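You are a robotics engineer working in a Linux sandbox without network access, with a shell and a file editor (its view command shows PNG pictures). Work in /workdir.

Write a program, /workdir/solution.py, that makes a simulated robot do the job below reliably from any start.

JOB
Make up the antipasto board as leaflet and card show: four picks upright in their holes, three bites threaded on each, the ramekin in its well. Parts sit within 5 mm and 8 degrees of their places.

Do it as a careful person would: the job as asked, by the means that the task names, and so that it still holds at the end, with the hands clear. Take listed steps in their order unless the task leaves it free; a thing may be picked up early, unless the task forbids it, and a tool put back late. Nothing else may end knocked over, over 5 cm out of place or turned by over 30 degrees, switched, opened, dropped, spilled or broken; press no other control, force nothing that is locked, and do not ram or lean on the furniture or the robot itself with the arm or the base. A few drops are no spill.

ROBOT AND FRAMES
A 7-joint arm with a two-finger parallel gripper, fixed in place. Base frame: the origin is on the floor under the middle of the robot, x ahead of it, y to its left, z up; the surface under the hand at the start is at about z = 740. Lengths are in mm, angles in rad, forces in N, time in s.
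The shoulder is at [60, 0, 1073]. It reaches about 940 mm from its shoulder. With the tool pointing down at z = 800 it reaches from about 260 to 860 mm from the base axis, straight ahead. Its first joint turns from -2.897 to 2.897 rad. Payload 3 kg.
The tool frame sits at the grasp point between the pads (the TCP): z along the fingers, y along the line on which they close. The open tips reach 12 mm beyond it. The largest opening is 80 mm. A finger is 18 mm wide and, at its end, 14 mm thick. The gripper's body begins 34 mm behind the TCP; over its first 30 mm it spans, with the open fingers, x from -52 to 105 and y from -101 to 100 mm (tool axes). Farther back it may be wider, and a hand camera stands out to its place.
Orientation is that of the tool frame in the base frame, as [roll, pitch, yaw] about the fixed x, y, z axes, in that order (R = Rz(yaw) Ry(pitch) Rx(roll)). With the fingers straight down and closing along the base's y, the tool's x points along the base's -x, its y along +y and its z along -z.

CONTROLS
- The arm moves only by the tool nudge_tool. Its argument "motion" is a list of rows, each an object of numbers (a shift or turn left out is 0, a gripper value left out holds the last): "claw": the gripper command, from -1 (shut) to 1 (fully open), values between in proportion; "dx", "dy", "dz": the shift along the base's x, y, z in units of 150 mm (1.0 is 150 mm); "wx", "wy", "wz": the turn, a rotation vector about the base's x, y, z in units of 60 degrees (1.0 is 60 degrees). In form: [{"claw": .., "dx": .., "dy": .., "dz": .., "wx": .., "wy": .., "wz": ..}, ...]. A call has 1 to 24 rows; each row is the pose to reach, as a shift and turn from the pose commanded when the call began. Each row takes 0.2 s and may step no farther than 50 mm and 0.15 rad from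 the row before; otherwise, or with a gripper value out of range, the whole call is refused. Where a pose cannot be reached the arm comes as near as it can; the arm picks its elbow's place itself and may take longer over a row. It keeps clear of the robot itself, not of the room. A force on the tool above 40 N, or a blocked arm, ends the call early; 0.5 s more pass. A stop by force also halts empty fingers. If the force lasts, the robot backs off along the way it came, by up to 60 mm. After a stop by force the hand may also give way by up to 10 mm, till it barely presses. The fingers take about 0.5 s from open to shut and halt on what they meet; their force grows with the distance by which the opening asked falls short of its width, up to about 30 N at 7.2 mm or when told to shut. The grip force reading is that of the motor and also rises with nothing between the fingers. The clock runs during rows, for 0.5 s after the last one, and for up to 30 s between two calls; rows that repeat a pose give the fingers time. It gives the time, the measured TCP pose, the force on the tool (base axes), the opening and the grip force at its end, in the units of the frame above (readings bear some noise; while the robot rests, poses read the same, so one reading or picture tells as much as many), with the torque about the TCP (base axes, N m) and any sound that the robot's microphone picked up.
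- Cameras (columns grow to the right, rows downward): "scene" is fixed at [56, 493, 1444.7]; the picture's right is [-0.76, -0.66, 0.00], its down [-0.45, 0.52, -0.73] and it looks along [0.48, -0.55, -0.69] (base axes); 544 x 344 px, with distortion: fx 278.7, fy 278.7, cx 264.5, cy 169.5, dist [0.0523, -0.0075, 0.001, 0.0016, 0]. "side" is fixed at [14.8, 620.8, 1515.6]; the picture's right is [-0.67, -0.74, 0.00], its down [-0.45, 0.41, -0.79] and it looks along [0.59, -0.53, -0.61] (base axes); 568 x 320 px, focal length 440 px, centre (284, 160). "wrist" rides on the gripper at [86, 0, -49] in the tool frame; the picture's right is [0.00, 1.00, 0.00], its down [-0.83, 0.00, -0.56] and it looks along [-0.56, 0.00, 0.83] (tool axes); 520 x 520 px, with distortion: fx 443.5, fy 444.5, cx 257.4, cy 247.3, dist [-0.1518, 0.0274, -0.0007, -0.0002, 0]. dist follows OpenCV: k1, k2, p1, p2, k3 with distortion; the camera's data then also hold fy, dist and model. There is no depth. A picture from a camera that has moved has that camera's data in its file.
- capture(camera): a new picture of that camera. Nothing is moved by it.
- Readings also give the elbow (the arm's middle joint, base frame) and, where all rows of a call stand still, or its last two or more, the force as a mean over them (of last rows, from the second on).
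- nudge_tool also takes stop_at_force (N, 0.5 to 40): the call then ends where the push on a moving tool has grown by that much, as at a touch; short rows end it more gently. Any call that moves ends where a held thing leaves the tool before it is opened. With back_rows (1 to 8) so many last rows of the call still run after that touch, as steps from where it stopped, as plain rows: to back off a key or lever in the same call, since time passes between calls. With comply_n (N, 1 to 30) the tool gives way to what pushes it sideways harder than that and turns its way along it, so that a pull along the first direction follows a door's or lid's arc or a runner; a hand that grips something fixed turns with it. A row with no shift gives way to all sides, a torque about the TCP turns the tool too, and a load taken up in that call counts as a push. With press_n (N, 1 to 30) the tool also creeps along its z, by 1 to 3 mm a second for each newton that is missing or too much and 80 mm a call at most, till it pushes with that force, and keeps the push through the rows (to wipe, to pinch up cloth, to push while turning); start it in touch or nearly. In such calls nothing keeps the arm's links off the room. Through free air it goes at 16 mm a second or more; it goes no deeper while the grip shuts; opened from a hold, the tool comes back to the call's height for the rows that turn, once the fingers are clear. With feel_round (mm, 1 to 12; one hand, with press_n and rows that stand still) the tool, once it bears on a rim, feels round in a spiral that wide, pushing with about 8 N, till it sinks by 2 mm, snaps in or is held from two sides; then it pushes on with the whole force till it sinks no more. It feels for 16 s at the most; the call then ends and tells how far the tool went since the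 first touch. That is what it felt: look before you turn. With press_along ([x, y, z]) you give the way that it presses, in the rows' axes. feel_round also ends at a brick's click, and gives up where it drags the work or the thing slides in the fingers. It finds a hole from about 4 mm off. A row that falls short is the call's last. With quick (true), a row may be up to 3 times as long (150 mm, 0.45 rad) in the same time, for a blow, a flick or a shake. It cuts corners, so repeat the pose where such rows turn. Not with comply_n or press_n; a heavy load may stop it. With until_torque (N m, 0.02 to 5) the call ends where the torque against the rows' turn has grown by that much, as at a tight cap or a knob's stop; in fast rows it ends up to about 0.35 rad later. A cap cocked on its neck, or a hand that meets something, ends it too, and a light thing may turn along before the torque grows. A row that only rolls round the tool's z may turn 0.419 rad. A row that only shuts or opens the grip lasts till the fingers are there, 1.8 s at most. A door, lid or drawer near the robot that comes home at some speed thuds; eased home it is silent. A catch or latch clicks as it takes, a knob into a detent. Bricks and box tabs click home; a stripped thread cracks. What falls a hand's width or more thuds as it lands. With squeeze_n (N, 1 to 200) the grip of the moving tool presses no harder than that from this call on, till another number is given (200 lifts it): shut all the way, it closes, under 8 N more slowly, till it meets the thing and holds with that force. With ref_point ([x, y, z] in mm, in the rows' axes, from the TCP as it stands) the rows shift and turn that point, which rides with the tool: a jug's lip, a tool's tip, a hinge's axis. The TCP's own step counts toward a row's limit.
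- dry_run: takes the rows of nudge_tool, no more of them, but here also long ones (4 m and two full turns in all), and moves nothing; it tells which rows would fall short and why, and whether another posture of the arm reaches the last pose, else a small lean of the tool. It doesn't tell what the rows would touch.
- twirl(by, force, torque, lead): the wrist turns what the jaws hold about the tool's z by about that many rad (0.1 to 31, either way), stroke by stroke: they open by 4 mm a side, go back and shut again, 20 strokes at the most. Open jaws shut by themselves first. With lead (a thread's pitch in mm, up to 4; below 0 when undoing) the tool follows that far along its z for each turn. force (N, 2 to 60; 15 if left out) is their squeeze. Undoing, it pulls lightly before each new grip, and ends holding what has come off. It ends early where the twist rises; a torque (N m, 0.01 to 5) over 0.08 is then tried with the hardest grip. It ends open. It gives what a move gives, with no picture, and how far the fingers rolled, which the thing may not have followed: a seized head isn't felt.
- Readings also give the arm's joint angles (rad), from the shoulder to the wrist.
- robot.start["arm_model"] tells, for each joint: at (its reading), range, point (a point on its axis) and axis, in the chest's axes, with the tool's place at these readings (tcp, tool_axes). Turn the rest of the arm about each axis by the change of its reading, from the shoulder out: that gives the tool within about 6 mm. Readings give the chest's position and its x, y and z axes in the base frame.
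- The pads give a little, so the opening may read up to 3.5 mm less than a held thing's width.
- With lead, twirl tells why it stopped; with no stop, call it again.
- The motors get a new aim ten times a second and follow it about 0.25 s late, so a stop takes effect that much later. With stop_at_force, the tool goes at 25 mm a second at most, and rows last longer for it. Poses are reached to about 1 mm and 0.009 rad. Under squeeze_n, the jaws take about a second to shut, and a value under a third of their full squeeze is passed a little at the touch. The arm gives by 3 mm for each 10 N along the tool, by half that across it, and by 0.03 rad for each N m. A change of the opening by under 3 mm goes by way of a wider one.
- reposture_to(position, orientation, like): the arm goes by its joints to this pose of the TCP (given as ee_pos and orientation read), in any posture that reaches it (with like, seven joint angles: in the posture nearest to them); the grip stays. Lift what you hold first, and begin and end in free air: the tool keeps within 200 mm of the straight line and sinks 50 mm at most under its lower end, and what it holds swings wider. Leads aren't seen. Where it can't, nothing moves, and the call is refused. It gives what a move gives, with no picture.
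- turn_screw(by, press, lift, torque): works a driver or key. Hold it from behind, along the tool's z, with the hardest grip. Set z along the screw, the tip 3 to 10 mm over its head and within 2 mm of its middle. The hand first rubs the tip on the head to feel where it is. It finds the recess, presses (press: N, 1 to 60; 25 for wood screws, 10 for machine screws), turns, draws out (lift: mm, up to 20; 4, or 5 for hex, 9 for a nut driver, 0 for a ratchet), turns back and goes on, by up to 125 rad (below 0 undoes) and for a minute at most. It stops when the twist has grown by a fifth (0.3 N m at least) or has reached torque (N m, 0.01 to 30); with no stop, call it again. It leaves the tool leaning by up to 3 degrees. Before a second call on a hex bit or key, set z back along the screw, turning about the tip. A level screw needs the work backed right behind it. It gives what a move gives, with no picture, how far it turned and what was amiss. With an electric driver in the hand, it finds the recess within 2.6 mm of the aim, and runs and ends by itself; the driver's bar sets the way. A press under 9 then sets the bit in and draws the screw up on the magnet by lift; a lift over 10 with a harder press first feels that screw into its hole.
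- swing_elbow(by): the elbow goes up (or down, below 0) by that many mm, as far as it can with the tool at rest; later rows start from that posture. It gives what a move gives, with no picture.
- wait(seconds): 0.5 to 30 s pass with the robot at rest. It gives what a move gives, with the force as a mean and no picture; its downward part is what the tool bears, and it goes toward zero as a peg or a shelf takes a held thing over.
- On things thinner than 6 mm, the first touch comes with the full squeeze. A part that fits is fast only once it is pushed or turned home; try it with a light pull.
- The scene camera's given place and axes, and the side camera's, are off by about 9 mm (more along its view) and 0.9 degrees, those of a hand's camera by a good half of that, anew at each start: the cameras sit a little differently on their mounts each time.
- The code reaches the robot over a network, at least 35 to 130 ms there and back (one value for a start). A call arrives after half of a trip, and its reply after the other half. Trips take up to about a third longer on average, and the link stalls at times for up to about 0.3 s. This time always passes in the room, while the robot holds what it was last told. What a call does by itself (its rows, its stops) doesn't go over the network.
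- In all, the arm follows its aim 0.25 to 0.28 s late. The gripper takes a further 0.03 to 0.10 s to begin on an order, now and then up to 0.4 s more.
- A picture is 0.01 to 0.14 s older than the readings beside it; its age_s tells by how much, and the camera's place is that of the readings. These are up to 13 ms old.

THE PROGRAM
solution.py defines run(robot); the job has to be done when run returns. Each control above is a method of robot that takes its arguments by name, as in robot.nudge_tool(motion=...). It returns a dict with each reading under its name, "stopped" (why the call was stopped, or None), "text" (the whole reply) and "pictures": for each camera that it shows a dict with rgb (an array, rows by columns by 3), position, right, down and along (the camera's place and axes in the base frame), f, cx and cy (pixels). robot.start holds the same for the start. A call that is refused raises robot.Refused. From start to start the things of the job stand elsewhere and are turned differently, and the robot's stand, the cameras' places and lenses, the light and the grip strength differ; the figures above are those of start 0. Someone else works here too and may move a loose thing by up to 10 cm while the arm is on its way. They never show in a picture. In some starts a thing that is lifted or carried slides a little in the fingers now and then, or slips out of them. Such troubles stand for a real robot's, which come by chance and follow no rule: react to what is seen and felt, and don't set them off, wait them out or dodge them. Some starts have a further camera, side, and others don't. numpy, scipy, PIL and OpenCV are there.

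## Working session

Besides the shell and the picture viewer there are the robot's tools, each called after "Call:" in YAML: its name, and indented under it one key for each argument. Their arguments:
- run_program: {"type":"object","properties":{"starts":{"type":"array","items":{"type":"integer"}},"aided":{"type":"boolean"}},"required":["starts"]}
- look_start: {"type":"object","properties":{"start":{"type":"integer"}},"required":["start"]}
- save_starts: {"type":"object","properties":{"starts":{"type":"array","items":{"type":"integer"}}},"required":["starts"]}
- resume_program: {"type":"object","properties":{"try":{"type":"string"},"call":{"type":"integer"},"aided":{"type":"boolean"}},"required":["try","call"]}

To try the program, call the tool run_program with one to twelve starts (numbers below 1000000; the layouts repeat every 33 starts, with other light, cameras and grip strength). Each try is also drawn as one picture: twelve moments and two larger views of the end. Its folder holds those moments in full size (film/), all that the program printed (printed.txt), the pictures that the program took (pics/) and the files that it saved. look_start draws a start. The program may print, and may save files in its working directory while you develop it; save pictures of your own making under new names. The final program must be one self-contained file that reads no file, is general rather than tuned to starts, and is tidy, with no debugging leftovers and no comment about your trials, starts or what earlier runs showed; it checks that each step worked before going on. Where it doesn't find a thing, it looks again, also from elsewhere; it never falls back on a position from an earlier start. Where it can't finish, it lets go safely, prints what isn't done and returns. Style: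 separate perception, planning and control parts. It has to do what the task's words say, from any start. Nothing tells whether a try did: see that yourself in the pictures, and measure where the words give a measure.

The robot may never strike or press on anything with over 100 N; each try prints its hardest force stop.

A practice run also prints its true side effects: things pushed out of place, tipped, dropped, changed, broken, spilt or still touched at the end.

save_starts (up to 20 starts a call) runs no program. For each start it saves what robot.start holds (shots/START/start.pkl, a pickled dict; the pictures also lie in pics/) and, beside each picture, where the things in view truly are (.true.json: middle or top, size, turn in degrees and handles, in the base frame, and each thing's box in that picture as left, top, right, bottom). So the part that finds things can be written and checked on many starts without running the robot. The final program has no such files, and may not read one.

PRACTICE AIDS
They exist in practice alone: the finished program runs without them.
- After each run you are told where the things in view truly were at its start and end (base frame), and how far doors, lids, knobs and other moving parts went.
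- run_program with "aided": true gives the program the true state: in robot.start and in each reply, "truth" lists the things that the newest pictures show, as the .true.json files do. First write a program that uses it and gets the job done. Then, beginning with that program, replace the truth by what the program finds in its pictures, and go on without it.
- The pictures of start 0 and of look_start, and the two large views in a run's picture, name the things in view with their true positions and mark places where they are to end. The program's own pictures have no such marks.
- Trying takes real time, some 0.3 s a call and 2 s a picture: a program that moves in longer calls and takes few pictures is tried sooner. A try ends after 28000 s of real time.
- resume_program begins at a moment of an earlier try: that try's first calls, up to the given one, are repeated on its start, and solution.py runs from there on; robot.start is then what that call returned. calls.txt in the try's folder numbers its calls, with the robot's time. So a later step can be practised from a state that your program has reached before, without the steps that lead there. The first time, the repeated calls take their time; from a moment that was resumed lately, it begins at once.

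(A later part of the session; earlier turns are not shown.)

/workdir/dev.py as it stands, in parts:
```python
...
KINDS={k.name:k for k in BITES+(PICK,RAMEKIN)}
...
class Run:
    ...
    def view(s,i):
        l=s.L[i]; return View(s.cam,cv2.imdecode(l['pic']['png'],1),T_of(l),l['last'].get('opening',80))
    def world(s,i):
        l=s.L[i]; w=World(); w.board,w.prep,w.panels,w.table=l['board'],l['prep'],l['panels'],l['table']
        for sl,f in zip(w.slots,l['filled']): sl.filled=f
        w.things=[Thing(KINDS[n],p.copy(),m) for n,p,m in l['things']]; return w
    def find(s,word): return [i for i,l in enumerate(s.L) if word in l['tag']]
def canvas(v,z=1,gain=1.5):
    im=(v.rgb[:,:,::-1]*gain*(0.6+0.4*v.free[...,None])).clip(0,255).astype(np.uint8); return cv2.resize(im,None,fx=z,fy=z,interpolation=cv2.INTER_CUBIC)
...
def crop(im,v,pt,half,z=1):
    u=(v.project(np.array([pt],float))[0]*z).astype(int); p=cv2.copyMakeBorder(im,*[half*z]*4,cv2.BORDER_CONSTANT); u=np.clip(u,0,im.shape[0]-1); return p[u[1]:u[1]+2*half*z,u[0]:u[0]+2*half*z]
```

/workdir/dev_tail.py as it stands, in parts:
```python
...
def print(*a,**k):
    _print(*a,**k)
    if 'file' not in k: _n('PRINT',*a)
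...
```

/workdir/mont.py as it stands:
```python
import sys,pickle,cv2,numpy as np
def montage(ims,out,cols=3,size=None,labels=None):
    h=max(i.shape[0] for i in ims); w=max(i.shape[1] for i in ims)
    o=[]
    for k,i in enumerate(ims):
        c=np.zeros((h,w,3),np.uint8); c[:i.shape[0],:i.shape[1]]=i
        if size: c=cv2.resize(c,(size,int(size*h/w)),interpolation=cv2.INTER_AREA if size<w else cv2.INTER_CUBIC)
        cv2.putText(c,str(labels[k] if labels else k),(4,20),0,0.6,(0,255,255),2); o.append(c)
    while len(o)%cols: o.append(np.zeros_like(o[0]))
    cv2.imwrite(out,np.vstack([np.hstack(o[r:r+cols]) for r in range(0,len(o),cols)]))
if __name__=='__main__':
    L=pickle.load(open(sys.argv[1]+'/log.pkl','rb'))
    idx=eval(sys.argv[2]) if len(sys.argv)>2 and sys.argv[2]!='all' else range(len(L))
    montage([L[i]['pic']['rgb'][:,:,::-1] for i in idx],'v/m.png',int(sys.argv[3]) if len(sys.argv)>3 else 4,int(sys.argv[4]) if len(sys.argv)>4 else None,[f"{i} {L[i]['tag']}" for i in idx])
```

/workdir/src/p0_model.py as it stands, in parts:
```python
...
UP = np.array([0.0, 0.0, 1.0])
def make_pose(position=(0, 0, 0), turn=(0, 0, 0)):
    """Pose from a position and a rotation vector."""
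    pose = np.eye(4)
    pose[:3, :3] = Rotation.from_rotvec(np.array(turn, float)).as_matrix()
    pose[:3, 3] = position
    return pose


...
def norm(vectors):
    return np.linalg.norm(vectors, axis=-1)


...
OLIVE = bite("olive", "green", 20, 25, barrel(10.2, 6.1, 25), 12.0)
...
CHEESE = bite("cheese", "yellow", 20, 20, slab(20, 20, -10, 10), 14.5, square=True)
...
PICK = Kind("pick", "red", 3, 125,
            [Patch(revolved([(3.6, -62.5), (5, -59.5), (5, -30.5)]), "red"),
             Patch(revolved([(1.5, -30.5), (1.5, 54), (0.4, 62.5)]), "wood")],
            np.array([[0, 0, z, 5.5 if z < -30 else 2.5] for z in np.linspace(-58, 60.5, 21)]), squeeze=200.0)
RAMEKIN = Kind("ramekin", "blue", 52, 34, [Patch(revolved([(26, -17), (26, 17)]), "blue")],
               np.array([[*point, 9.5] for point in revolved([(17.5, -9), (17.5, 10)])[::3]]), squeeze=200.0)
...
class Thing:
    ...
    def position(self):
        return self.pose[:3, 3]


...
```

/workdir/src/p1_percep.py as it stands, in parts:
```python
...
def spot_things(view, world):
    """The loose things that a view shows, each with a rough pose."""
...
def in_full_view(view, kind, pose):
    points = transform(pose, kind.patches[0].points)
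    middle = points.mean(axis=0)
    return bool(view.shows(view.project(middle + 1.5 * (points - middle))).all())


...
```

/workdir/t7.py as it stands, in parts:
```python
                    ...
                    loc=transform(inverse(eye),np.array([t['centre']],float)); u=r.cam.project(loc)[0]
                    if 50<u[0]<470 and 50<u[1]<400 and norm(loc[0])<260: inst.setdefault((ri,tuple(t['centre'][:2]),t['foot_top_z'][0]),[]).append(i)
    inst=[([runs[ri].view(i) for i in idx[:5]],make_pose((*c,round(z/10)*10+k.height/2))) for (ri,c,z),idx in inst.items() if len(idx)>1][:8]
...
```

Call:
run_program:
  starts: [0,3,4,5,6,7,9,12,16,20,28,29]
  aided: true

```text
start 0: the program ran to its end; ended at 742 s after 375 calls; force stops 0; side effects: none; picture: runs/012_start0/film.png
truly, at the start (base frame, mm): antipasto board middle [686.0, 152.0, 756.0], turned 99.0 degrees; cocktail pick middle [638.0, 513.0, 812.0], turned -105.0 degrees; cocktail pick middle [628.0, 474.0, 812.0], turned -105.0 degrees; cocktail pick middle [617.0, 435.0, 812.0], turned -105.0 degrees; cocktail pick middle [607.0, 397.0, 812.0], turned -105.0 degrees; olive ramekin middle [791.0, 507.0, 757.0], turned 7.0 degrees; mozzarella ball middle [717.0, -271.0, 762.0], turned -9.0 degrees; cherry tomato middle [721.0, -376.0, 752.0], turned -49.0 degrees; green olive middle [523.0, -177.0, 752.0], turned -41.0 degrees; salami chunk middle [586.0, -206.0, 758.0], turned -76.0 degrees; cheese cube middle [498.0, -110.0, 750.0], turned -133.0 degrees; green olive middle [497.0, 212.0, 752.0], turned -100.0 degrees; mozzarella ball middle [826.0, -227.0, 752.0], turned -163.0 degrees; cherry tomato middle [810.0, -157.0, 752.0], turned 47.0 degrees; green olive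 middle [555.0, 117.0, 752.0], turned -175.0 degrees; salami chunk middle [637.0, -348.0, 748.0], turned 129.0 degrees
truly, at the end (base frame, mm): antipasto board middle [686.0, 152.0, 756.0], turned 99.0 degrees; cocktail pick middle [679.0, 200.0, 816.0], turned 151.0 degrees; cocktail pick middle [688.0, 143.0, 816.0], turned -162.0 degrees; cocktail pick middle [696.0, 86.0, 816.0], turned 118.0 degrees; cocktail pick middle [705.0, 29.0, 816.0], turned -139.0 degrees; olive ramekin middle [668.0, 266.0, 771.0], turned -138.0 degrees; mozzarella ball middle [706.0, 29.0, 798.0], turned 77.0 degrees; cherry tomato middle [706.0, 29.0, 823.0], turned -99.0 degrees; green olive middle [706.0, 28.0, 847.0], turned -77.0 degrees; salami chunk middle [696.0, 86.0, 794.0], turned -159.0 degrees; cheese cube middle [696.0, 85.0, 812.0], turned -171.0 degrees; green olive middle [687.0, 143.0, 847.0], turned 162.0 degrees; mozzarella ball middle [688.0, 143.0, 798.0], turned -170.0 degrees; cherry tomato middle [688.0, 143.0, 823.0], turned 25.0 degrees; green olive middle [679.0, 201.0, 834.0], turned -81.0 degrees; salami chunk middle [679.0, 200.0, 794.0], turned 122.0 degrees
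olive on pick 2: the olive has moved
The board is made up.

start 3: the program ran to its end; ended at 913 s after 479 calls; force stops 0; side effects: none; picture: runs/012_start3/film.png
truly, at the start (base frame, mm): antipasto board middle [491.0, 171.0, 756.0], turned -179.0 degrees; cocktail pick middle [541.0, 495.0, 812.0], turned -94.0 degrees; cocktail pick middle [538.0, 456.0, 812.0], turned -94.0 degrees; cocktail pick middle [535.0, 416.0, 812.0], turned -94.0 degrees; cocktail pick middle [532.0, 376.0, 812.0], turned -94.0 degrees; olive ramekin middle [673.0, 324.0, 757.0], turned 178.0 degrees; mozzarella ball middle [821.0, -183.0, 752.0], turned -24.0 degrees; cherry tomato middle [625.0, 54.0, 752.0], turned 61.0 degrees; green olive middle [471.0, -313.0, 752.0], turned -25.0 degrees; salami chunk middle [423.0, -149.0, 748.0], turned -49.0 degrees; cheese cube middle [813.0, -271.0, 750.0], turned 127.0 degrees; green olive middle [693.0, 66.0, 752.0], turned 83.0 degrees; mozzarella ball middle [600.0, -125.0, 762.0], turned -40.0 degrees; cherry tomato middle [459.0, -13.0, 752.0], turned 168.0 degrees; green olive middle [709.0, 9.0, 752.0], turned -66.0 degrees; salami chunk middle [694.0, -333.0, 748.0], turned -178.0 degrees
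truly, at the end (base frame, mm): antipasto board middle [491.0, 171.0, 756.0], turned -179.0 degrees; cocktail pick middle [442.0, 170.0, 816.0], turned -35.0 degrees; cocktail pick middle [500.0, 171.0, 816.0], turned 171.0 degrees; cocktail pick middle [558.0, 172.0, 816.0], turned 171.0 degrees; cocktail pick middle [616.0, 173.0, 816.0], turned 66.0 degrees; olive ramekin middle [378.0, 168.0, 771.0], turned -134.0 degrees; mozzarella ball middle [500.0, 170.0, 798.0], turned 37.0 degrees; cherry tomato middle [500.0, 171.0, 823.0], turned 17.0 degrees; green olive middle [617.0, 173.0, 847.0], turned -114.0 degrees; salami chunk middle [559.0, 172.0, 794.0], turned -154.0 degrees; cheese cube middle [442.0, 170.0, 812.0], turned -90.0 degrees; green olive middle [500.0, 171.0, 847.0], turned 39.0 degrees; mozzarella ball middle [616.0, 173.0, 798.0], turned -99.0 degrees; cherry tomato middle [615.0, 173.0, 823.0], turned 49.0 degrees; green olive middle [441.0, 170.0, 834.0], turned 39.0 degrees; salami chunk middle [442.0, 170.0, 794.0], turned 106.0 degrees
ramekin in its well: cannot reach the place with the ramekin held like this
ramekin in its well: cannot reach the place with the ramekin held like this
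ramekin in its well: found no free route
ramekin in its well: cannot reach the place with the ramekin held like this
The board is made up.

start 4: the program ran to its end; ended at 583 s after 278 calls; force stops 0; side effects: none; picture: runs/012_start4/film.png
truly, at the start (base frame, mm): antipasto board middle [543.0, 223.0, 756.0], turned 170.0 degrees; cocktail pick middle [664.0, 549.0, 812.0], turned -111.0 degrees; cocktail pick middle [649.0, 511.0, 812.0], turned -111.0 degrees; cocktail pick middle [635.0, 474.0, 812.0], turned -111.0 degrees; cocktail pick middle [620.0, 437.0, 812.0], turned -111.0 degrees; olive ramekin middle [526.0, 470.0, 757.0], turned 163.0 degrees; mozzarella ball middle [520.0, 90.0, 752.0], turned 74.0 degrees; cherry tomato middle [589.0, 57.0, 752.0], turned 146.0 degrees; green olive middle [590.0, -294.0, 752.0], turned -141.0 degrees; salami chunk middle [516.0, -222.0, 753.0], turned 160.0 degrees; cheese cube middle [576.0, -28.0, 760.0], turned 168.0 degrees; green olive middle [720.0, 80.0, 752.0], turned 74.0 degrees; mozzarella ball middle [362.0, -105.0, 752.0], turned 83.0 degrees; cherry tomato middle [676.0, -38.0, 762.0], turned 18.0 degrees; green olive middle [756.0, -184.0, 752.0], turned -78.0 degrees; salami chunk middle [660.0, -306.0, 748.0], turned 18.0 degrees
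truly, at the end (base frame, mm): antipasto board middle [543.0, 223.0, 756.0], turned 170.0 degrees; cocktail pick middle [495.0, 232.0, 816.0], turned -133.0 degrees; cocktail pick middle [552.0, 221.0, 816.0], turned -42.0 degrees; cocktail pick middle [610.0, 211.0, 816.0], turned 158.0 degrees; cocktail pick middle [666.0, 201.0, 816.0], turned 70.0 degrees; olive ramekin middle [526.0, 470.0, 757.0], turned 163.0 degrees; mozzarella ball middle [520.0, 90.0, 752.0], turned 74.0 degrees; cherry tomato middle [589.0, 57.0, 752.0], turned 146.0 degrees; green olive middle [590.0, -294.0, 752.0], turned -141.0 degrees; salami chunk middle [610.0, 211.0, 794.0], turned -178.0 degrees; cheese cube middle [576.0, -28.0, 760.0], turned 168.0 degrees; green olive middle [720.0, 80.0, 752.0], turned 74.0 degrees; mozzarella ball middle [362.0, -105.0, 752.0], turned 83.0 degrees; cherry tomato middle [676.0, -38.0, 762.0], turned 18.0 degrees; green olive middle [756.0, -184.0, 752.0], turned -78.0 degrees; salami chunk middle [495.0, 232.0, 794.0], turned 82.0 degrees
mozzarella on pick 1: the mozzarella is not where it was
mozzarella on pick 1: the mozzarella is not where it was
mozzarella on pick 1: the mozzarella is not where it was
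mozzarella on pick 1: the mozzarella is not where it was
mozzarella on pick 1: the mozzarella is not where it was
mozzarella on pick 1: the mozzarella is not where it was
mozzarella on pick 1: found no place to look from
mozzarella on pick 1: found no place to look from
mozzarella on pick 1: found no place to look from
mozzarella on pick 1: the mozzarella is not where it was
mozzarella on pick 1: the mozzarella is not where it was
mozzarella on pick 1: the mozzarella is not where it was
Giving up: too many setbacks in one step
Not done: mozzarella on pick 1, mozzarella on pick 3, tomato on pick 1, cheese on pick 2, tomato on pick 3, cheese on pick 4, olive on pick 1, olive on pick 2, olive on pick 3, olive on pick 4, ramekin in its well

start 5: the program ran to its end; ended at 291 s after 145 calls; force stops 0; side effects: none; picture: runs/012_start5/film.png
truly, at the start (base frame, mm): antipasto board middle [545.0, 75.0, 756.0], turned 155.0 degrees; cocktail pick middle [498.0, 459.0, 812.0], turned -112.0 degrees; cocktail pick middle [483.0, 422.0, 812.0], turned -112.0 degrees; cocktail pick middle [468.0, 385.0, 812.0], turned -112.0 degrees; cocktail pick middle [453.0, 348.0, 812.0], turned -112.0 degrees; olive ramekin middle [677.0, 417.0, 757.0], turned -93.0 degrees; mozzarella ball middle [761.0, -324.0, 752.0], turned 131.0 degrees; cherry tomato middle [762.0, -180.0, 752.0], turned -96.0 degrees; green olive middle [612.0, -187.0, 762.0], turned -161.0 degrees; salami chunk middle [562.0, -389.0, 748.0], turned -122.0 degrees; cheese cube middle [493.0, -231.0, 750.0], turned 5.0 degrees; green olive middle [694.0, -309.0, 762.0], turned 46.0 degrees; mozzarella ball middle [696.0, -258.0, 762.0], turned 132.0 degrees; cherry tomato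 middle [689.0, -118.0, 762.0], turned -60.0 degrees; green olive middle [378.0, -136.0, 752.0], turned -72.0 degrees; salami chunk middle [634.0, -417.0, 748.0], turned -76.0 degrees
truly, at the end (base frame, mm): antipasto board middle [545.0, 75.0, 756.0], turned 155.0 degrees; cocktail pick middle [553.0, 72.0, 816.0], turned -105.0 degrees; cocktail pick middle [602.0, 153.0, 745.0], turned -144.0 degrees; cocktail pick middle [606.0, 47.0, 816.0], turned 160.0 degrees; cocktail pick middle [658.0, 22.0, 816.0], turned -137.0 degrees; olive ramekin middle [677.0, 417.0, 757.0], turned -93.0 degrees; mozzarella ball middle [761.0, -324.0, 752.0], turned 131.0 degrees; cherry tomato middle [762.0, -180.0, 752.0], turned -96.0 degrees; green olive middle [612.0, -187.0, 762.0], turned -161.0 degrees; salami chunk middle [562.0, -389.0, 748.0], turned -122.0 degrees; cheese cube middle [493.0, -231.0, 750.0], turned 5.0 degrees; green olive middle [694.0, -309.0, 762.0], turned 46.0 degrees; mozzarella ball middle [696.0, -258.0, 762.0], turned 132.0 degrees; cherry tomato middle [689.0, -118.0, 762.0], turned -60.0 degrees; green olive middle [378.0, -136.0, 752.0], turned -72.0 degrees; salami chunk middle [634.0, -417.0, 748.0], turned -76.0 degrees
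pick 3: the arm was stopped on its way (stopped in row 18: the held thing left the tool; the commanded pose is now the measured one)
pick 4: the pick is not where it was
pick 4: could not make out how the pick lies
pick 4: could not make out how the pick lies
pick 4: could not make out how the pick lies
pick 4: could not make out how the pick lies
pick 4: could not make out how the pick lies
pick 4: could not make out how the pick lies
pick 4: could not make out how the pick lies
pick 4: could not make out how the pick lies
pick 4: could not make out how the pick lies
Giving up: too many setbacks in one step
Not done: pick 4, mozzarella on pick 1, salami on pick 2, mozzarella on pick 3, salami on pick 4, tomato on pick 1, cheese on pick 2, tomato on pick 3, cheese on pick 4, olive on pick 1, olive on pick 2, olive on pick 3, olive on pick 4, ramekin in its well

start 6: the program ran to its end; ended at 606 s after 316 calls; force stops 0; side effects: none; picture: runs/012_start6/film.png
truly, at the start (base frame, mm): antipasto board middle [283.0, 508.0, 756.0], turned 51.0 degrees; cocktail pick middle [-54.0, 788.0, 812.0], turned -15.0 degrees; cocktail pick middle [-15.0, 778.0, 812.0], turned -15.0 degrees; cocktail pick middle [23.0, 767.0, 812.0], turned -15.0 degrees; cocktail pick middle [62.0, 757.0, 812.0], turned -15.0 degrees; olive ramekin middle [266.0, 726.0, 757.0], turned 127.0 degrees; mozzarella ball middle [210.0, 789.0, 752.0], turned -111.0 degrees; cherry tomato middle [724.0, 419.0, 752.0], turned 84.0 degrees; green olive middle [663.0, 531.0, 750.0], turned 121.0 degrees; salami chunk middle [412.0, 235.0, 748.0], turned -88.0 degrees; cheese cube middle [345.0, 372.0, 750.0], turned -109.0 degrees; green olive middle [446.0,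 344.0, 752.0], turned -20.0 degrees; mozzarella ball middle [497.0, 206.0, 752.0], turned 113.0 degrees; cherry tomato middle [506.0, 532.0, 762.0], turned -119.0 degrees; green olive middle [687.0, 315.0, 752.0], turned -38.0 degrees; salami chunk middle [584.0, 535.0, 758.0], turned -149.0 degrees
truly, at the end (base frame, mm): antipasto board middle [283.0, 508.0, 756.0], turned 51.0 degrees; cocktail pick middle [277.0, 501.0, 816.0], turned 2.0 degrees; cocktail pick middle [314.0, 546.0, 816.0], turned 43.0 degrees; cocktail pick middle [242.0, 456.0, 816.0], turned -112.0 degrees; cocktail pick middle [205.0, 410.0, 816.0], turned 2.0 degrees; olive ramekin middle [266.0, 726.0, 757.0], turned 127.0 degrees; mozzarella ball middle [160.0, 824.0, 752.0], turned -110.0 degrees; cherry tomato middle [724.0, 419.0, 752.0], turned 84.0 degrees; green olive middle [663.0, 531.0, 750.0], turned 121.0 degrees; salami chunk middle [242.0, 456.0, 794.0], turned 142.0 degrees; cheese cube middle [345.0, 372.0, 750.0], turned -109.0 degrees; green olive middle [446.0, 344.0, 752.0], turned -20.0 degrees; mozzarella ball middle [206.0, 410.0, 798.0], turned 90.0 degrees; cherry tomato middle [506.0, 532.0, 762.0], turned -119.0 degrees; green olive middle [687.0, 315.0, 752.0], turned -38.0 degrees; salami chunk middle [314.0, 547.0, 794.0], turned -173.0 degrees
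mozzarella on pick 1: the arm was stopped on its way (stopped in row 24: the held thing left the tool; the commanded pose is now the measured one)
mozzarella on pick 1: the mozzarella has moved
mozzarella on pick 3: the mozzarella is not where it was
mozzarella on pick 3: the mozzarella is not where it was
mozzarella on pick 3: the mozzarella is not where it was
mozzarella on pick 3: the mozzarella is not where it was
mozzarella on pick 3: the mozzarella is not where it was
mozzarella on pick 3: the mozzarella is not where it was
mozzarella on pick 3: the mozzarella is not where it was
mozzarella on pick 3: the mozzarella is not where it was
mozzarella on pick 3: the mozzarella is not where it was
Giving up: too many setbacks in one step
Not done: mozzarella on pick 3, tomato on pick 1, cheese on pick 2, tomato on pick 3, cheese on pick 4, olive on pick 1, olive on pick 2, olive on pick 3, olive on pick 4, ramekin in its well

start 7: the program ran to its end; ended at 1301 s after 676 calls; force stops 0; side effects: none; picture: runs/012_start7/film.png
truly, at the start (base frame, mm): antipasto board middle [604.0, 158.0, 756.0], turned -96.0 degrees; cocktail pick middle [453.0, 425.0, 812.0], turned -78.0 degrees; cocktail pick middle [461.0, 385.0, 812.0], turned -78.0 degrees; cocktail pick middle [470.0, 346.0, 812.0], turned -78.0 degrees; cocktail pick middle [478.0, 307.0, 812.0], turned -78.0 degrees; olive ramekin middle [621.0, 499.0, 757.0], turned -70.0 degrees; mozzarella ball middle [459.0, 109.0, 752.0], turned 62.0 degrees; cherry tomato middle [626.0, -239.0, 762.0], turned 163.0 degrees; green olive middle [379.0, -70.0, 752.0], turned -97.0 degrees; salami chunk middle [541.0, -299.0, 748.0], turned 147.0 degrees; cheese cube middle [485.0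, -279.0, 750.0], turned 71.0 degrees; green olive middle [508.0, -182.0, 750.0], turned 100.0 degrees; mozzarella ball middle [535.0, -103.0, 762.0], turned -22.0 degrees; cherry tomato middle [760.0, -272.0, 752.0], turned -44.0 degrees; green olive middle [562.0, -237.0, 762.0], turned 129.0 degrees; salami chunk middle [403.0, -292.0, 748.0], turned 59.0 degrees
truly, at the end (base frame, mm): antipasto board middle [604.0, 158.0, 756.0], turned -96.0 degrees; cocktail pick middle [599.0, 109.0, 816.0], turned -41.0 degrees; cocktail pick middle [605.0, 167.0, 816.0], turned -176.0 degrees; cocktail pick middle [615.0, 282.0, 816.0], turned -130.0 degrees; cocktail pick middle [610.0, 225.0, 816.0], turned 3.0 degrees; olive ramekin middle [678.0, 433.0, 757.0], turned -70.0 degrees; mozzarella ball middle [616.0, 283.0, 798.0], turned -48.0 degrees; cherry tomato middle [605.0, 166.0, 823.0], turned 158.0 degrees; green olive middle [600.0, 109.0, 834.0], turned 107.0 degrees; salami chunk middle [599.0, 109.0, 794.0], turned 66.0 degrees; cheese cube middle [609.0, 224.0, 812.0], turned 174.0 degrees; green olive middle [610.0, 225.0, 834.0], turned -58.0 degrees; mozzarella ball middle [605.0, 167.0, 798.0], turned 78.0 degrees; cherry tomato middle [616.0, 282.0, 823.0], turned -49.0 degrees; green olive middle [605.0, 167.0, 847.0], turned -177.0 degrees; salami chunk middle [610.0, 225.0, 794.0], turned 38.0 degrees
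mozzarella on pick 3: the mozzarella is not where it was
ramekin in its well: the ramekin has moved
ramekin in its well: the ramekin is not where it was
ramekin in its well: the ramekin is not where it was
ramekin in its well: the ramekin is not where it was
ramekin in its well: the ramekin is not where it was
ramekin in its well: the ramekin is not where it was
ramekin in its well: the ramekin is not where it was
ramekin in its well: the ramekin is not where it was
ramekin in its well: the ramekin is not where it was
ramekin in its well: the ramekin is not where it was
ramekin in its well: the ramekin is not where it was
Giving up: too many setbacks in one step
Not done: ramekin in its well

start 9: the program ran to its end; ended at 585 s after 300 calls; force stops 0; side effects: none; picture: runs/012_start9/film.png
truly, at the start (base frame, mm): antipasto board middle [364.0, 512.0, 756.0], turned 43.0 degrees; cocktail pick middle [182.0, 744.0, 812.0], turned -29.0 degrees; cocktail pick middle [217.0, 725.0, 812.0], turned -29.0 degrees; cocktail pick middle [252.0, 706.0, 812.0], turned -29.0 degrees; cocktail pick middle [287.0, 686.0, 812.0], turned -29.0 degrees; olive ramekin middle [425.0, 778.0, 757.0], turned 155.0 degrees; mozzarella ball middle [549.0, 169.0, 752.0], turned -59.0 degrees; cherry tomato middle [524.0, 264.0, 752.0], turned -58.0 degrees; green olive middle [663.0, 424.0, 762.0], turned 89.0 degrees; salami chunk middle [468.0, 369.0, 748.0], turned 46.0 degrees; cheese cube middle [615.0, 374.0, 760.0], turned -1.0 degrees; green olive middle [519.0, 514.0, 752.0], turned -70.0 degrees; mozzarella ball middle [734.0, 232.0, 752.0], turned -174.0 degrees; cherry tomato middle [597.0, 251.0, 752.0], turned 106.0 degrees; green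 olive middle [587.0, 512.0, 750.0], turned 41.0 degrees; salami chunk middle [836.0, 227.0, 748.0], turned 62.0 degrees
truly, at the end (base frame, mm): antipasto board middle [364.0, 512.0, 756.0], turned 43.0 degrees; cocktail pick middle [400.0, 545.0, 816.0], turned 34.0 degrees; cocktail pick middle [358.0, 506.0, 816.0], turned 36.0 degrees; cocktail pick middle [315.0, 466.0, 816.0], turned -101.0 degrees; olive ramekin middle [425.0, 778.0, 757.0], turned 155.0 degrees; mozzarella ball middle [273.0, 427.0, 798.0], turned 58.0 degrees; cherry tomato middle [273.0, 427.0, 823.0], turned 45.0 degrees; green olive middle [663.0, 424.0, 762.0], turned 89.0 degrees; salami chunk middle [315.0, 467.0, 794.0], turned -16.0 degrees; cheese cube middle [315.0, 466.0, 812.0], turned 43.0 degrees; green olive middle [519.0, 514.0, 752.0], turned -70.0 degrees; mozzarella ball middle [357.0, 506.0, 798.0], turned -55.0 degrees; cherry tomato middle [358.0, 507.0, 823.0], turned 89.0 degrees; green olive middle [273.0, 428.0, 847.0], turned -153.0 degrees; salami chunk middle [400.0, 546.0, 794.0], turned 104.0 degrees; cheese cube middle [400.0, 545.0, 812.0], turned -138.0 degrees
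olive on pick 2: the arm fell short of its pose
olive on pick 2: the arm fell short of its pose
olive on pick 2: the arm fell short of its pose
olive on pick 2: the arm fell short of its pose
olive on pick 2: the arm fell short of its pose
olive on pick 2: the arm fell short of its pose
olive on pick 2: the arm fell short of its pose
olive on pick 2: the arm fell short of its pose
olive on pick 2: the arm fell short of its pose
next part: the arm fell short of its pose
next part: the arm fell short of its pose
next part: the arm fell short of its pose
next part: the arm fell short of its pose
Giving up: too many setbacks in one step
clearing the hand: the arm fell short of its pose
clearing the hand: the arm fell short of its pose
clearing the hand: the arm fell short of its pose
Not done: olive on pick 2, olive on pick 3, olive on pick 4, ramekin in its well

start 12: the program ran to its end; ended at 746 s after 391 calls; force stops 0; side effects: none; picture: runs/012_start12/film.png
truly, at the start (base frame, mm): antipasto board middle [583.0, -232.0, 756.0], turned 142.0 degrees; cocktail pick middle [891.0, -191.0, 812.0], turned -153.0 degrees; cocktail pick middle [856.0, -209.0, 812.0], turned -153.0 degrees; cocktail pick middle [820.0, -227.0, 812.0], turned -153.0 degrees; cocktail pick middle [784.0, -245.0, 812.0], turned -153.0 degrees; olive ramekin middle [641.0, 24.0, 757.0], turned 99.0 degrees; mozzarella ball middle [538.0, -360.0, 752.0], turned 67.0 degrees; cherry tomato middle [214.0, -463.0, 752.0], turned 57.0 degrees; green olive middle [502.0, -496.0, 752.0], turned 55.0 degrees; salami chunk middle [368.0, -305.0, 748.0], turned -69.0 degrees; cheese cube middle [397.0, -509.0, 760.0], turned -140.0 degrees; green olive middle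 [260.0, -743.0, 752.0], turned -83.0 degrees; mozzarella ball middle [242.0, -687.0, 752.0], turned 54.0 degrees; cherry tomato middle [501.0, -406.0, 752.0], turned 37.0 degrees; green olive middle [411.0, -586.0, 762.0], turned -63.0 degrees; salami chunk middle [483.0, -637.0, 754.0], turned -86.0 degrees
truly, at the end (base frame, mm): antipasto board middle [583.0, -232.0, 756.0], turned 142.0 degrees; cocktail pick middle [545.0, -201.0, 816.0], turned -141.0 degrees; cocktail pick middle [590.0, -237.0, 816.0], turned 160.0 degrees; cocktail pick middle [636.0, -273.0, 816.0], turned -137.0 degrees; cocktail pick middle [681.0, -309.0, 816.0], turned 180.0 degrees; olive ramekin middle [491.0, -160.0, 771.0], turned -110.0 degrees; mozzarella ball middle [591.0, -237.0, 798.0], turned -47.0 degrees; cherry tomato middle [681.0, -310.0, 823.0], turned 19.0 degrees; green olive middle [681.0, -310.0, 847.0], turned 166.0 degrees; salami chunk middle [636.0, -273.0, 794.0], turned -137.0 degrees; cheese cube middle [545.0, -201.0, 812.0], turned -38.0 degrees; green olive middle [590.0, -237.0, 847.0], turned -105.0 degrees; mozzarella ball middle [681.0, -308.0, 798.0], turned 157.0 degrees; cherry tomato middle [590.0, -237.0, 823.0], turned 149.0 degrees; green olive middle [636.0, -274.0, 834.0], turned 49.0 degrees; salami chunk middle [545.0, -201.0, 794.0], turned -57.0 degrees
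olive on pick 4: the arm was stopped on its way (stopped in row 2: the held thing left the tool; the commanded pose is now the measured one)
The board is made up.

start 16: the program ran to its end; ended at 786 s after 400 calls; force stops 0; side effects: none; picture: runs/012_start16/film.png
truly, at the start (base frame, mm): antipasto board middle [516.0, 144.0, 756.0], turned 176.0 degrees; cocktail pick middle [468.0, 384.0, 812.0], turned -106.0 degrees; cocktail pick middle [457.0, 345.0, 812.0], turned -106.0 degrees; cocktail pick middle [446.0, 307.0, 812.0], turned -106.0 degrees; cocktail pick middle [436.0, 268.0, 812.0], turned -106.0 degrees; olive ramekin middle [605.0, 398.0, 757.0], turned 41.0 degrees; mozzarella ball middle [768.0, -159.0, 752.0], turned -89.0 degrees; cherry tomato middle [767.0, -95.0, 752.0], turned 28.0 degrees; green olive middle [643.0, 1.0, 752.0], turned -108.0 degrees; salami chunk middle [446.0, -93.0, 748.0], turned 56.0 degrees; cheese cube middle [551.0, -381.0, 750.0], turned 20.0 degrees; green olive middle [511.0, -47.0, 750.0], turned -88.0 degrees; mozzarella ball middle [475.0, -275.0, 752.0], turned -132.0 degrees; cherry tomato middle [467.0, -220.0, 752.0], turned -139.0 degrees; green olive middle [624.0, -112.0, 762.0], turned -144.0 degrees; salami chunk middle [660.0, -45.0, 758.0], turned -79.0 degrees
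truly, at the end (base frame, mm): antipasto board middle [516.0, 144.0, 756.0], turned 176.0 degrees; cocktail pick middle [467.0, 148.0, 816.0], turned -30.0 degrees; cocktail pick middle [525.0, 144.0, 816.0], turned 166.0 degrees; cocktail pick middle [583.0, 140.0, 816.0], turned 166.0 degrees; cocktail pick middle [641.0, 136.0, 816.0], turned 60.0 degrees; olive ramekin middle [402.0, 151.0, 771.0], turned -174.0 degrees; mozzarella ball middle [525.0, 143.0, 798.0], turned -108.0 degrees; cherry tomato middle [525.0, 144.0, 823.0], turned 9.0 degrees; green olive middle [583.0, 140.0, 834.0], turned 115.0 degrees; salami chunk middle [584.0, 140.0, 794.0], turned -54.0 degrees; cheese cube middle [582.0, 140.0, 812.0], turned 86.0 degrees; green olive middle [641.0, 136.0, 847.0], turned 42.0 degrees; mozzarella ball middle [641.0, 135.0, 798.0], turned -17.0 degrees; cherry tomato middle [641.0, 136.0, 823.0], turned -37.0 degrees; green olive middle [467.0, 148.0, 834.0], turned 177.0 degrees; salami chunk middle [467.0, 148.0, 794.0], turned 37.0 degrees
olive on pick 2: the olive has moved
ramekin in its well: found no free route
The board is made up.

start 20: the program ran to its end; ended at 725 s after 361 calls; force stops 0; side effects: none; picture: runs/012_start20/film.png
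truly, at the start (base frame, mm): antipasto board middle [319.0, 434.0, 756.0], turned -165.0 degrees; cocktail pick middle [245.0, 774.0, 812.0], turned -18.0 degrees; olive ramekin middle [420.0, 678.0, 757.0], turned -43.0 degrees; mozzarella ball middle [496.0, 568.0, 752.0], turned 123.0 degrees; cherry tomato middle [756.0, 310.0, 762.0], turned -2.0 degrees; green olive middle [542.0, 323.0, 762.0], turned 128.0 degrees; salami chunk middle [433.0, 250.0, 748.0], turned -77.0 degrees; cheese cube middle [702.0, 402.0, 755.0], turned 169.0 degrees; green olive middle [532.0, 193.0, 752.0], turned -74.0 degrees; mozzarella ball middle [764.0, 178.0, 752.0], turned 79.0 degrees; cherry tomato middle [595.0, 202.0, 752.0], turned 28.0 degrees; green olive middle [646.0, 293.0, 762.0], turned -36.0 degrees; salami chunk middle [653.0, 81.0, 748.0], turned -52.0 degrees; cheese cube middle [711.0, 274.0, 760.0], turned 74.0 degrees; green olive middle [689.0, 506.0, 752.0], turned 34.0 degrees; prep board middle [624.0, 327.0, 745.0], turned -45.0 degrees
truly, at the end (base frame, mm): antipasto board middle [319.0, 434.0, 756.0], turned -165.0 degrees; cocktail pick middle [271.0, 422.0, 816.0], turned -96.0 degrees; cocktail pick middle [328.0, 436.0, 816.0], turned -99.0 degrees; olive ramekin middle [209.0, 404.0, 771.0], turned -46.0 degrees; mozzarella ball middle [440.0, 466.0, 798.0], turned 63.0 degrees; cherry tomato middle [328.0, 436.0, 823.0], turned -49.0 degrees; green olive middle [440.0, 465.0, 847.0], turned 23.0 degrees; salami chunk middle [384.0, 452.0, 794.0], turned -121.0 degrees; cheese cube middle [385.0, 452.0, 812.0], turned -165.0 degrees; green olive middle [384.0, 451.0, 834.0], turned 46.0 degrees; mozzarella ball middle [327.0,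 436.0, 798.0], turned -160.0 degrees; cherry tomato middle [441.0, 466.0, 823.0], turned 19.0 degrees; green olive middle [327.0, 436.0, 847.0], turned -82.0 degrees; salami chunk middle [272.0, 422.0, 794.0], turned -83.0 degrees; cheese cube middle [271.0, 421.0, 812.0], turned 106.0 degrees; green olive middle [271.0, 422.0, 834.0], turned 49.0 degrees
The board is made up.

start 28: the program ran to its end; ended at 593 s after 284 calls; force stops 0; side effects: none; picture: runs/012_start28/film.png
truly, at the start (base frame, mm): antipasto board middle [548.0, 101.0, 756.0], turned 38.0 degrees; cocktail pick middle [638.0, 426.0, 812.0], turned -115.0 degrees; cocktail pick middle [621.0, 390.0, 812.0], turned -115.0 degrees; cocktail pick middle [604.0, 354.0, 812.0], turned -115.0 degrees; cocktail pick middle [587.0, 317.0, 812.0], turned -115.0 degrees; olive ramekin middle [680.0, 512.0, 757.0], turned -104.0 degrees; mozzarella ball middle [656.0, -155.0, 762.0], turned -155.0 degrees; cherry tomato middle [713.0, -176.0, 762.0], turned 119.0 degrees; green olive middle [770.0, -264.0, 752.0], turned -124.0 degrees; salami chunk middle [425.0, -99.0, 748.0], turned -172.0 degrees; cheese cube middle [508.0, -121.0, 750.0], turned -180.0 degrees; green olive middle [644.0, -214.0, 762.0], turned 102.0 degrees; mozzarella ball middle [860.0, -92.0, 752.0], turned 50.0 degrees; cherry tomato middle [607.0, -297.0, 762.0], turned 36.0 degrees; green olive middle [538.0, -313.0, 762.0], turned 146.0 degrees; salami chunk middle [683.0, -301.0, 758.0], turned 69.0 degrees
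truly, at the end (base frame, mm): antipasto board middle [548.0, 101.0, 756.0], turned 38.0 degrees; cocktail pick middle [587.0, 130.0, 816.0], turned -57.0 degrees; cocktail pick middle [541.0, 95.0, 816.0], turned -57.0 degrees; cocktail pick middle [496.0, 59.0, 816.0], turned 164.0 degrees; cocktail pick middle [451.0, 23.0, 816.0], turned 75.0 degrees; olive ramekin middle [680.0, 512.0, 757.0], turned -104.0 degrees; mozzarella ball middle [450.0, 23.0, 798.0], turned -71.0 degrees; cherry tomato middle [713.0, -176.0, 762.0], turned 119.0 degrees; green olive middle [770.0, -264.0, 752.0], turned -124.0 degrees; salami chunk middle [496.0, 59.0, 794.0], turned 77.0 degrees; cheese cube middle [508.0, -121.0, 750.0], turned -180.0 degrees; green olive middle [644.0, -214.0, 762.0], turned 102.0 degrees; mozzarella ball middle [860.0, -92.0, 752.0], turned 50.0 degrees; cherry tomato middle [607.0, -297.0, 762.0], turned 36.0 degrees; green olive middle [538.0, -313.0, 762.0], turned 146.0 degrees; salami chunk middle [587.0, 130.0, 794.0], turned 62.0 degrees
mozzarella on pick 3: found no grasp for the mozzarella
mozzarella on pick 3: found no grasp for the mozzarella
mozzarella on pick 3: found no grasp for the mozzarella
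mozzarella on pick 3: found no grasp for the mozzarella
mozzarella on pick 3: found no grasp for the mozzarella
mozzarella on pick 3: found no grasp for the mozzarella
mozzarella on pick 3: found no grasp for the mozzarella
mozzarella on pick 3: found no grasp for the mozzarella
mozzarella on pick 3: found no grasp for the mozzarella
mozzarella on pick 3: the mozzarella is not where it was
mozzarella on pick 3: found no place to look from
Giving up: too many setbacks in one step
Not done: mozzarella on pick 3, tomato on pick 1, cheese on pick 2, tomato on pick 3, cheese on pick 4, olive on pick 1, olive on pick 2, olive on pick 3, olive on pick 4, ramekin in its well

start 29: the program ran to its end; ended at 481 s after 247 calls; force stops 0; side effects: none; picture: runs/012_start29/film.png
truly, at the start (base frame, mm): antipasto board middle [559.0, 268.0, 756.0], turned 167.0 degrees; cocktail pick middle [582.0, 541.0, 812.0], turned -116.0 degrees; cocktail pick middle [565.0, 505.0, 812.0], turned -116.0 degrees; cocktail pick middle [547.0, 469.0, 812.0], turned -116.0 degrees; cocktail pick middle [530.0, 433.0, 812.0], turned -116.0 degrees; olive ramekin middle [753.0, 498.0, 757.0], turned 67.0 degrees; mozzarella ball middle [631.0, 58.0, 752.0], turned 8.0 degrees; cherry tomato middle [417.0, -35.0, 752.0], turned -51.0 degrees; green olive middle [603.0, 124.0, 752.0], turned 163.0 degrees; salami chunk middle [433.0, 64.0, 748.0], turned 137.0 degrees; cheese cube middle [680.0, -319.0, 750.0], turned 86.0 degrees; green olive middle [749.0, -71.0, 752.0], turned -129.0 degrees; mozzarella ball middle [393.0, -201.0, 752.0], turned -94.0 degrees; cherry tomato middle [488.0, -215.0, 752.0], turned -91.0 degrees; green olive middle [586.0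, -269.0, 752.0], turned -139.0 degrees; salami chunk middle [763.0, -141.0, 748.0], turned 61.0 degrees
truly, at the end (base frame, mm): antipasto board middle [559.0, 268.0, 756.0], turned 167.0 degrees; cocktail pick middle [511.0, 280.0, 816.0], turned 147.0 degrees; cocktail pick middle [568.0, 266.0, 816.0], turned -175.0 degrees; cocktail pick middle [624.0, 253.0, 816.0], turned 176.0 degrees; cocktail pick middle [681.0, 240.0, 816.0], turned 61.0 degrees; olive ramekin middle [753.0, 498.0, 757.0], turned 67.0 degrees; mozzarella ball middle [680.0, 240.0, 798.0], turned 100.0 degrees; cherry tomato middle [417.0, -35.0, 752.0], turned -51.0 degrees; green olive middle [603.0, 124.0, 752.0], turned 163.0 degrees; salami chunk middle [623.0, 253.0, 794.0], turned 5.0 degrees; cheese cube middle [680.0, -319.0, 750.0], turned 86.0 degrees; green olive middle [749.0, -71.0, 752.0], turned -129.0 degrees; mozzarella ball middle [393.0, -201.0, 752.0], turned -94.0 degrees; cherry tomato middle [488.0, -215.0, 752.0], turned -91.0 degrees; green olive middle [586.0, -269.0, 752.0], turned -139.0 degrees; salami chunk middle [511.0, 280.0, 794.0], turned 107.0 degrees
mozzarella on pick 3: the mozzarella is not where it was
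mozzarella on pick 3: found no place to look from
mozzarella on pick 3: the mozzarella is not where it was
mozzarella on pick 3: the mozzarella is not where it was
mozzarella on pick 3: the mozzarella is not where it was
mozzarella on pick 3: the mozzarella is not where it was
mozzarella on pick 3: found no place to look from
mozzarella on pick 3: found no place to look from
mozzarella on pick 3: found no grasp for the mozzarella
mozzarella on pick 3: the mozzarella is not where it was
mozzarella on pick 3: found no place to look from
Giving up: too many setbacks in one step
Not done: mozzarella on pick 3, tomato on pick 1, cheese on pick 2, tomato on pick 3, cheese on pick 4, olive on pick 1, olive on pick 2, olive on pick 3, olive on pick 4, ramekin in its well
```

```bash
cd /workdir; grep -h real runs/012_*/trace.txt | tr '\n' ' '; cat > t13.py <<'EOF'
from dev import *
# every detection that has no true thing near it, and true things in full view that were not detected
TN={'mozzarella':'mozz','tomato':'tomato','olive':'green olive','salami':'salami','cheese':'cheese','pick':'pick','ramekin':'ramekin'}
import collections
FP=[];FN=[];cnt=collections.Counter()
for a in sys.argv[1:]:
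    r=Run(a); last=-9
    for i,l in enumerate(r.L):
        if not any(w in l['tag'] for w in('examine','search','sweep')) or not l['truth']: continue
        w=r.world(max(i,r.find('examine')[0])); w.things=[] if 'sweep' in l['tag'] else w.things; v=r.view(i); seen=spot_things(v,w); tr=l['truth']
        full=len(tr)>=16
        for t in seen:
            d=[norm(np.array(x['centre'][:2])-t.position[:2]) for x in tr if TN[t.kind.name] in x['name']]
            cnt[t.kind.name,'seen']+=1
            if min(d,default=99)>22 and not(full and t.kind in(OLIVE,CHEESE)) and not (t.kind is PICK and min(d,default=99)<60):
                cnt[t.kind.name,'FP']+=1; FP.append((t.kind.name,crop(canvas(v),v,t.position-(40*UP if t.kind is PICK else 0),45),f'{a[-2:]}:{i}'))
        for x in tr:
            k=[KINDS[n] for n,s in TN.items() if s in x['name']]
            if not k or x['foot_top_z'][0]>(752 if k[0] is not RAMEKIN else 745): continue
            k=k[0]
            if x['tilt']>30 and k is PICK: continue
            if in_full_view(v,k,make_pose(x['centre'])) and min([norm(np.array(x['centre'][:2])-t.position[:2]) for t in seen if t.kind is k],default=99)>22:
                cnt[k.name,'FN']+=1; FN.append((k.name,crop(canvas(v),v,x['centre']-(40*UP if k is PICK else 0*UP),45),f'{a[-2:]}:{i}'))
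for k in KINDS: print(k,[cnt[k,s] for s in('seen','FP','FN')],end='; ')
pickle.dump((FP,FN),open('v/fpfn.pkl','wb'))
EOF
cat > sh2.py <<'EOF'
import pickle,sys,numpy as np
from mont import montage
D=pickle.load(open('v/fpfn.pkl','rb'))[int(sys.argv[1])]; D=[d for d in D if any(k in d[0] for k in sys.argv[2].split(','))]
n=int(sys.argv[3]); D=[D[i] for i in np.unique(np.linspace(0,len(D)-1,n).astype(int))]
montage([d[1] for d in D],'v/m.png',12,110,[d[2] for d in D])
EOF
time python3 t13.py $(cd runs; ls -d 012_*); python3 sh2.py 0 mozz 60
```

```text
real 924 s real 977 s real 1011 s real 940 s real 701 s real 620 s real 1164 s real 658 s real 420 s real 709 s real 1405 s real 771 s mozzarella [247, 65, 41]; tomato [168, 0, 0]; olive [333, 0, 1]; salami [99, 1, 2]; cheese [179, 0, 0]; pick [404, 33, 2]; ramekin [88, 3, 24]; 
real	4m33.416s
user	4m29.932s
sys	0m3.190s
```

View /workdir/v/m.png

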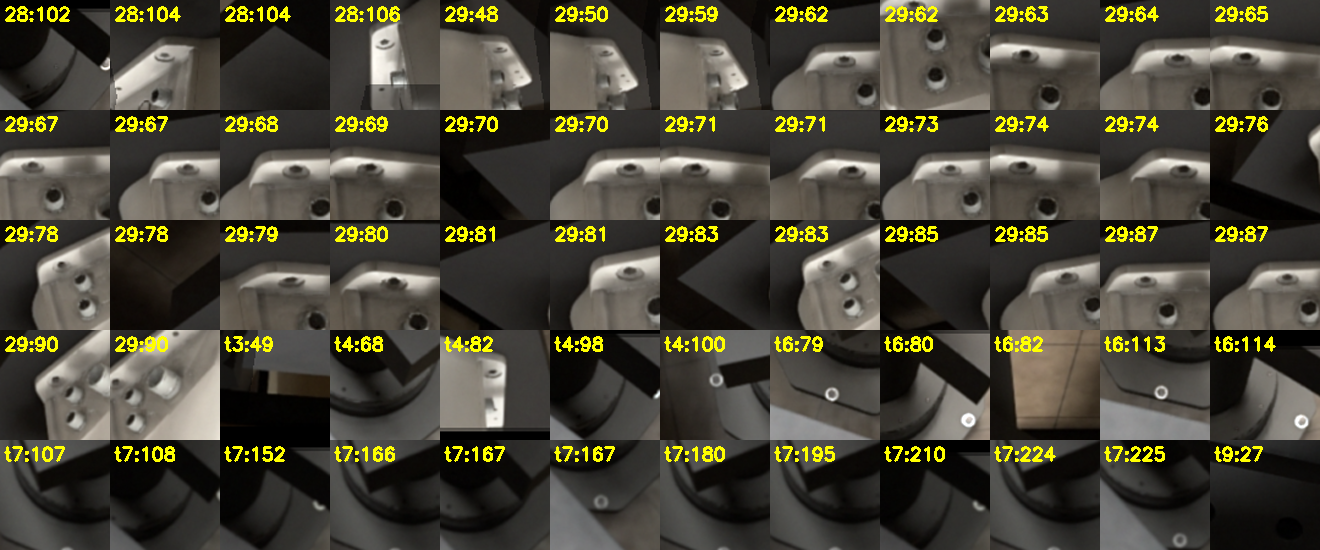

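```bash
cd /workdir; python3 - <<'EOF'
import pickle,numpy as np
from mont import montage
FP,FN=pickle.load(open('v/fpfn.pkl','rb'))
def sel(D,k,n):
    D=[d for d in D if d[0] in k]; return [D[i] for i in np.unique(np.linspace(0,len(D)-1,n).astype(int))]
D=sel(FN,['mozzarella'],36)+sel(FN,['ramekin'],12)+sel(FN,['olive','salami','pick'],12)+sel(FP,['salami','ramekin'],7)+sel(FP,['pick'],12)
montage([d[1] for d in D],'v/m.png',12,110,[d[2] for d in D])
EOF
```

```text
(no output)
```

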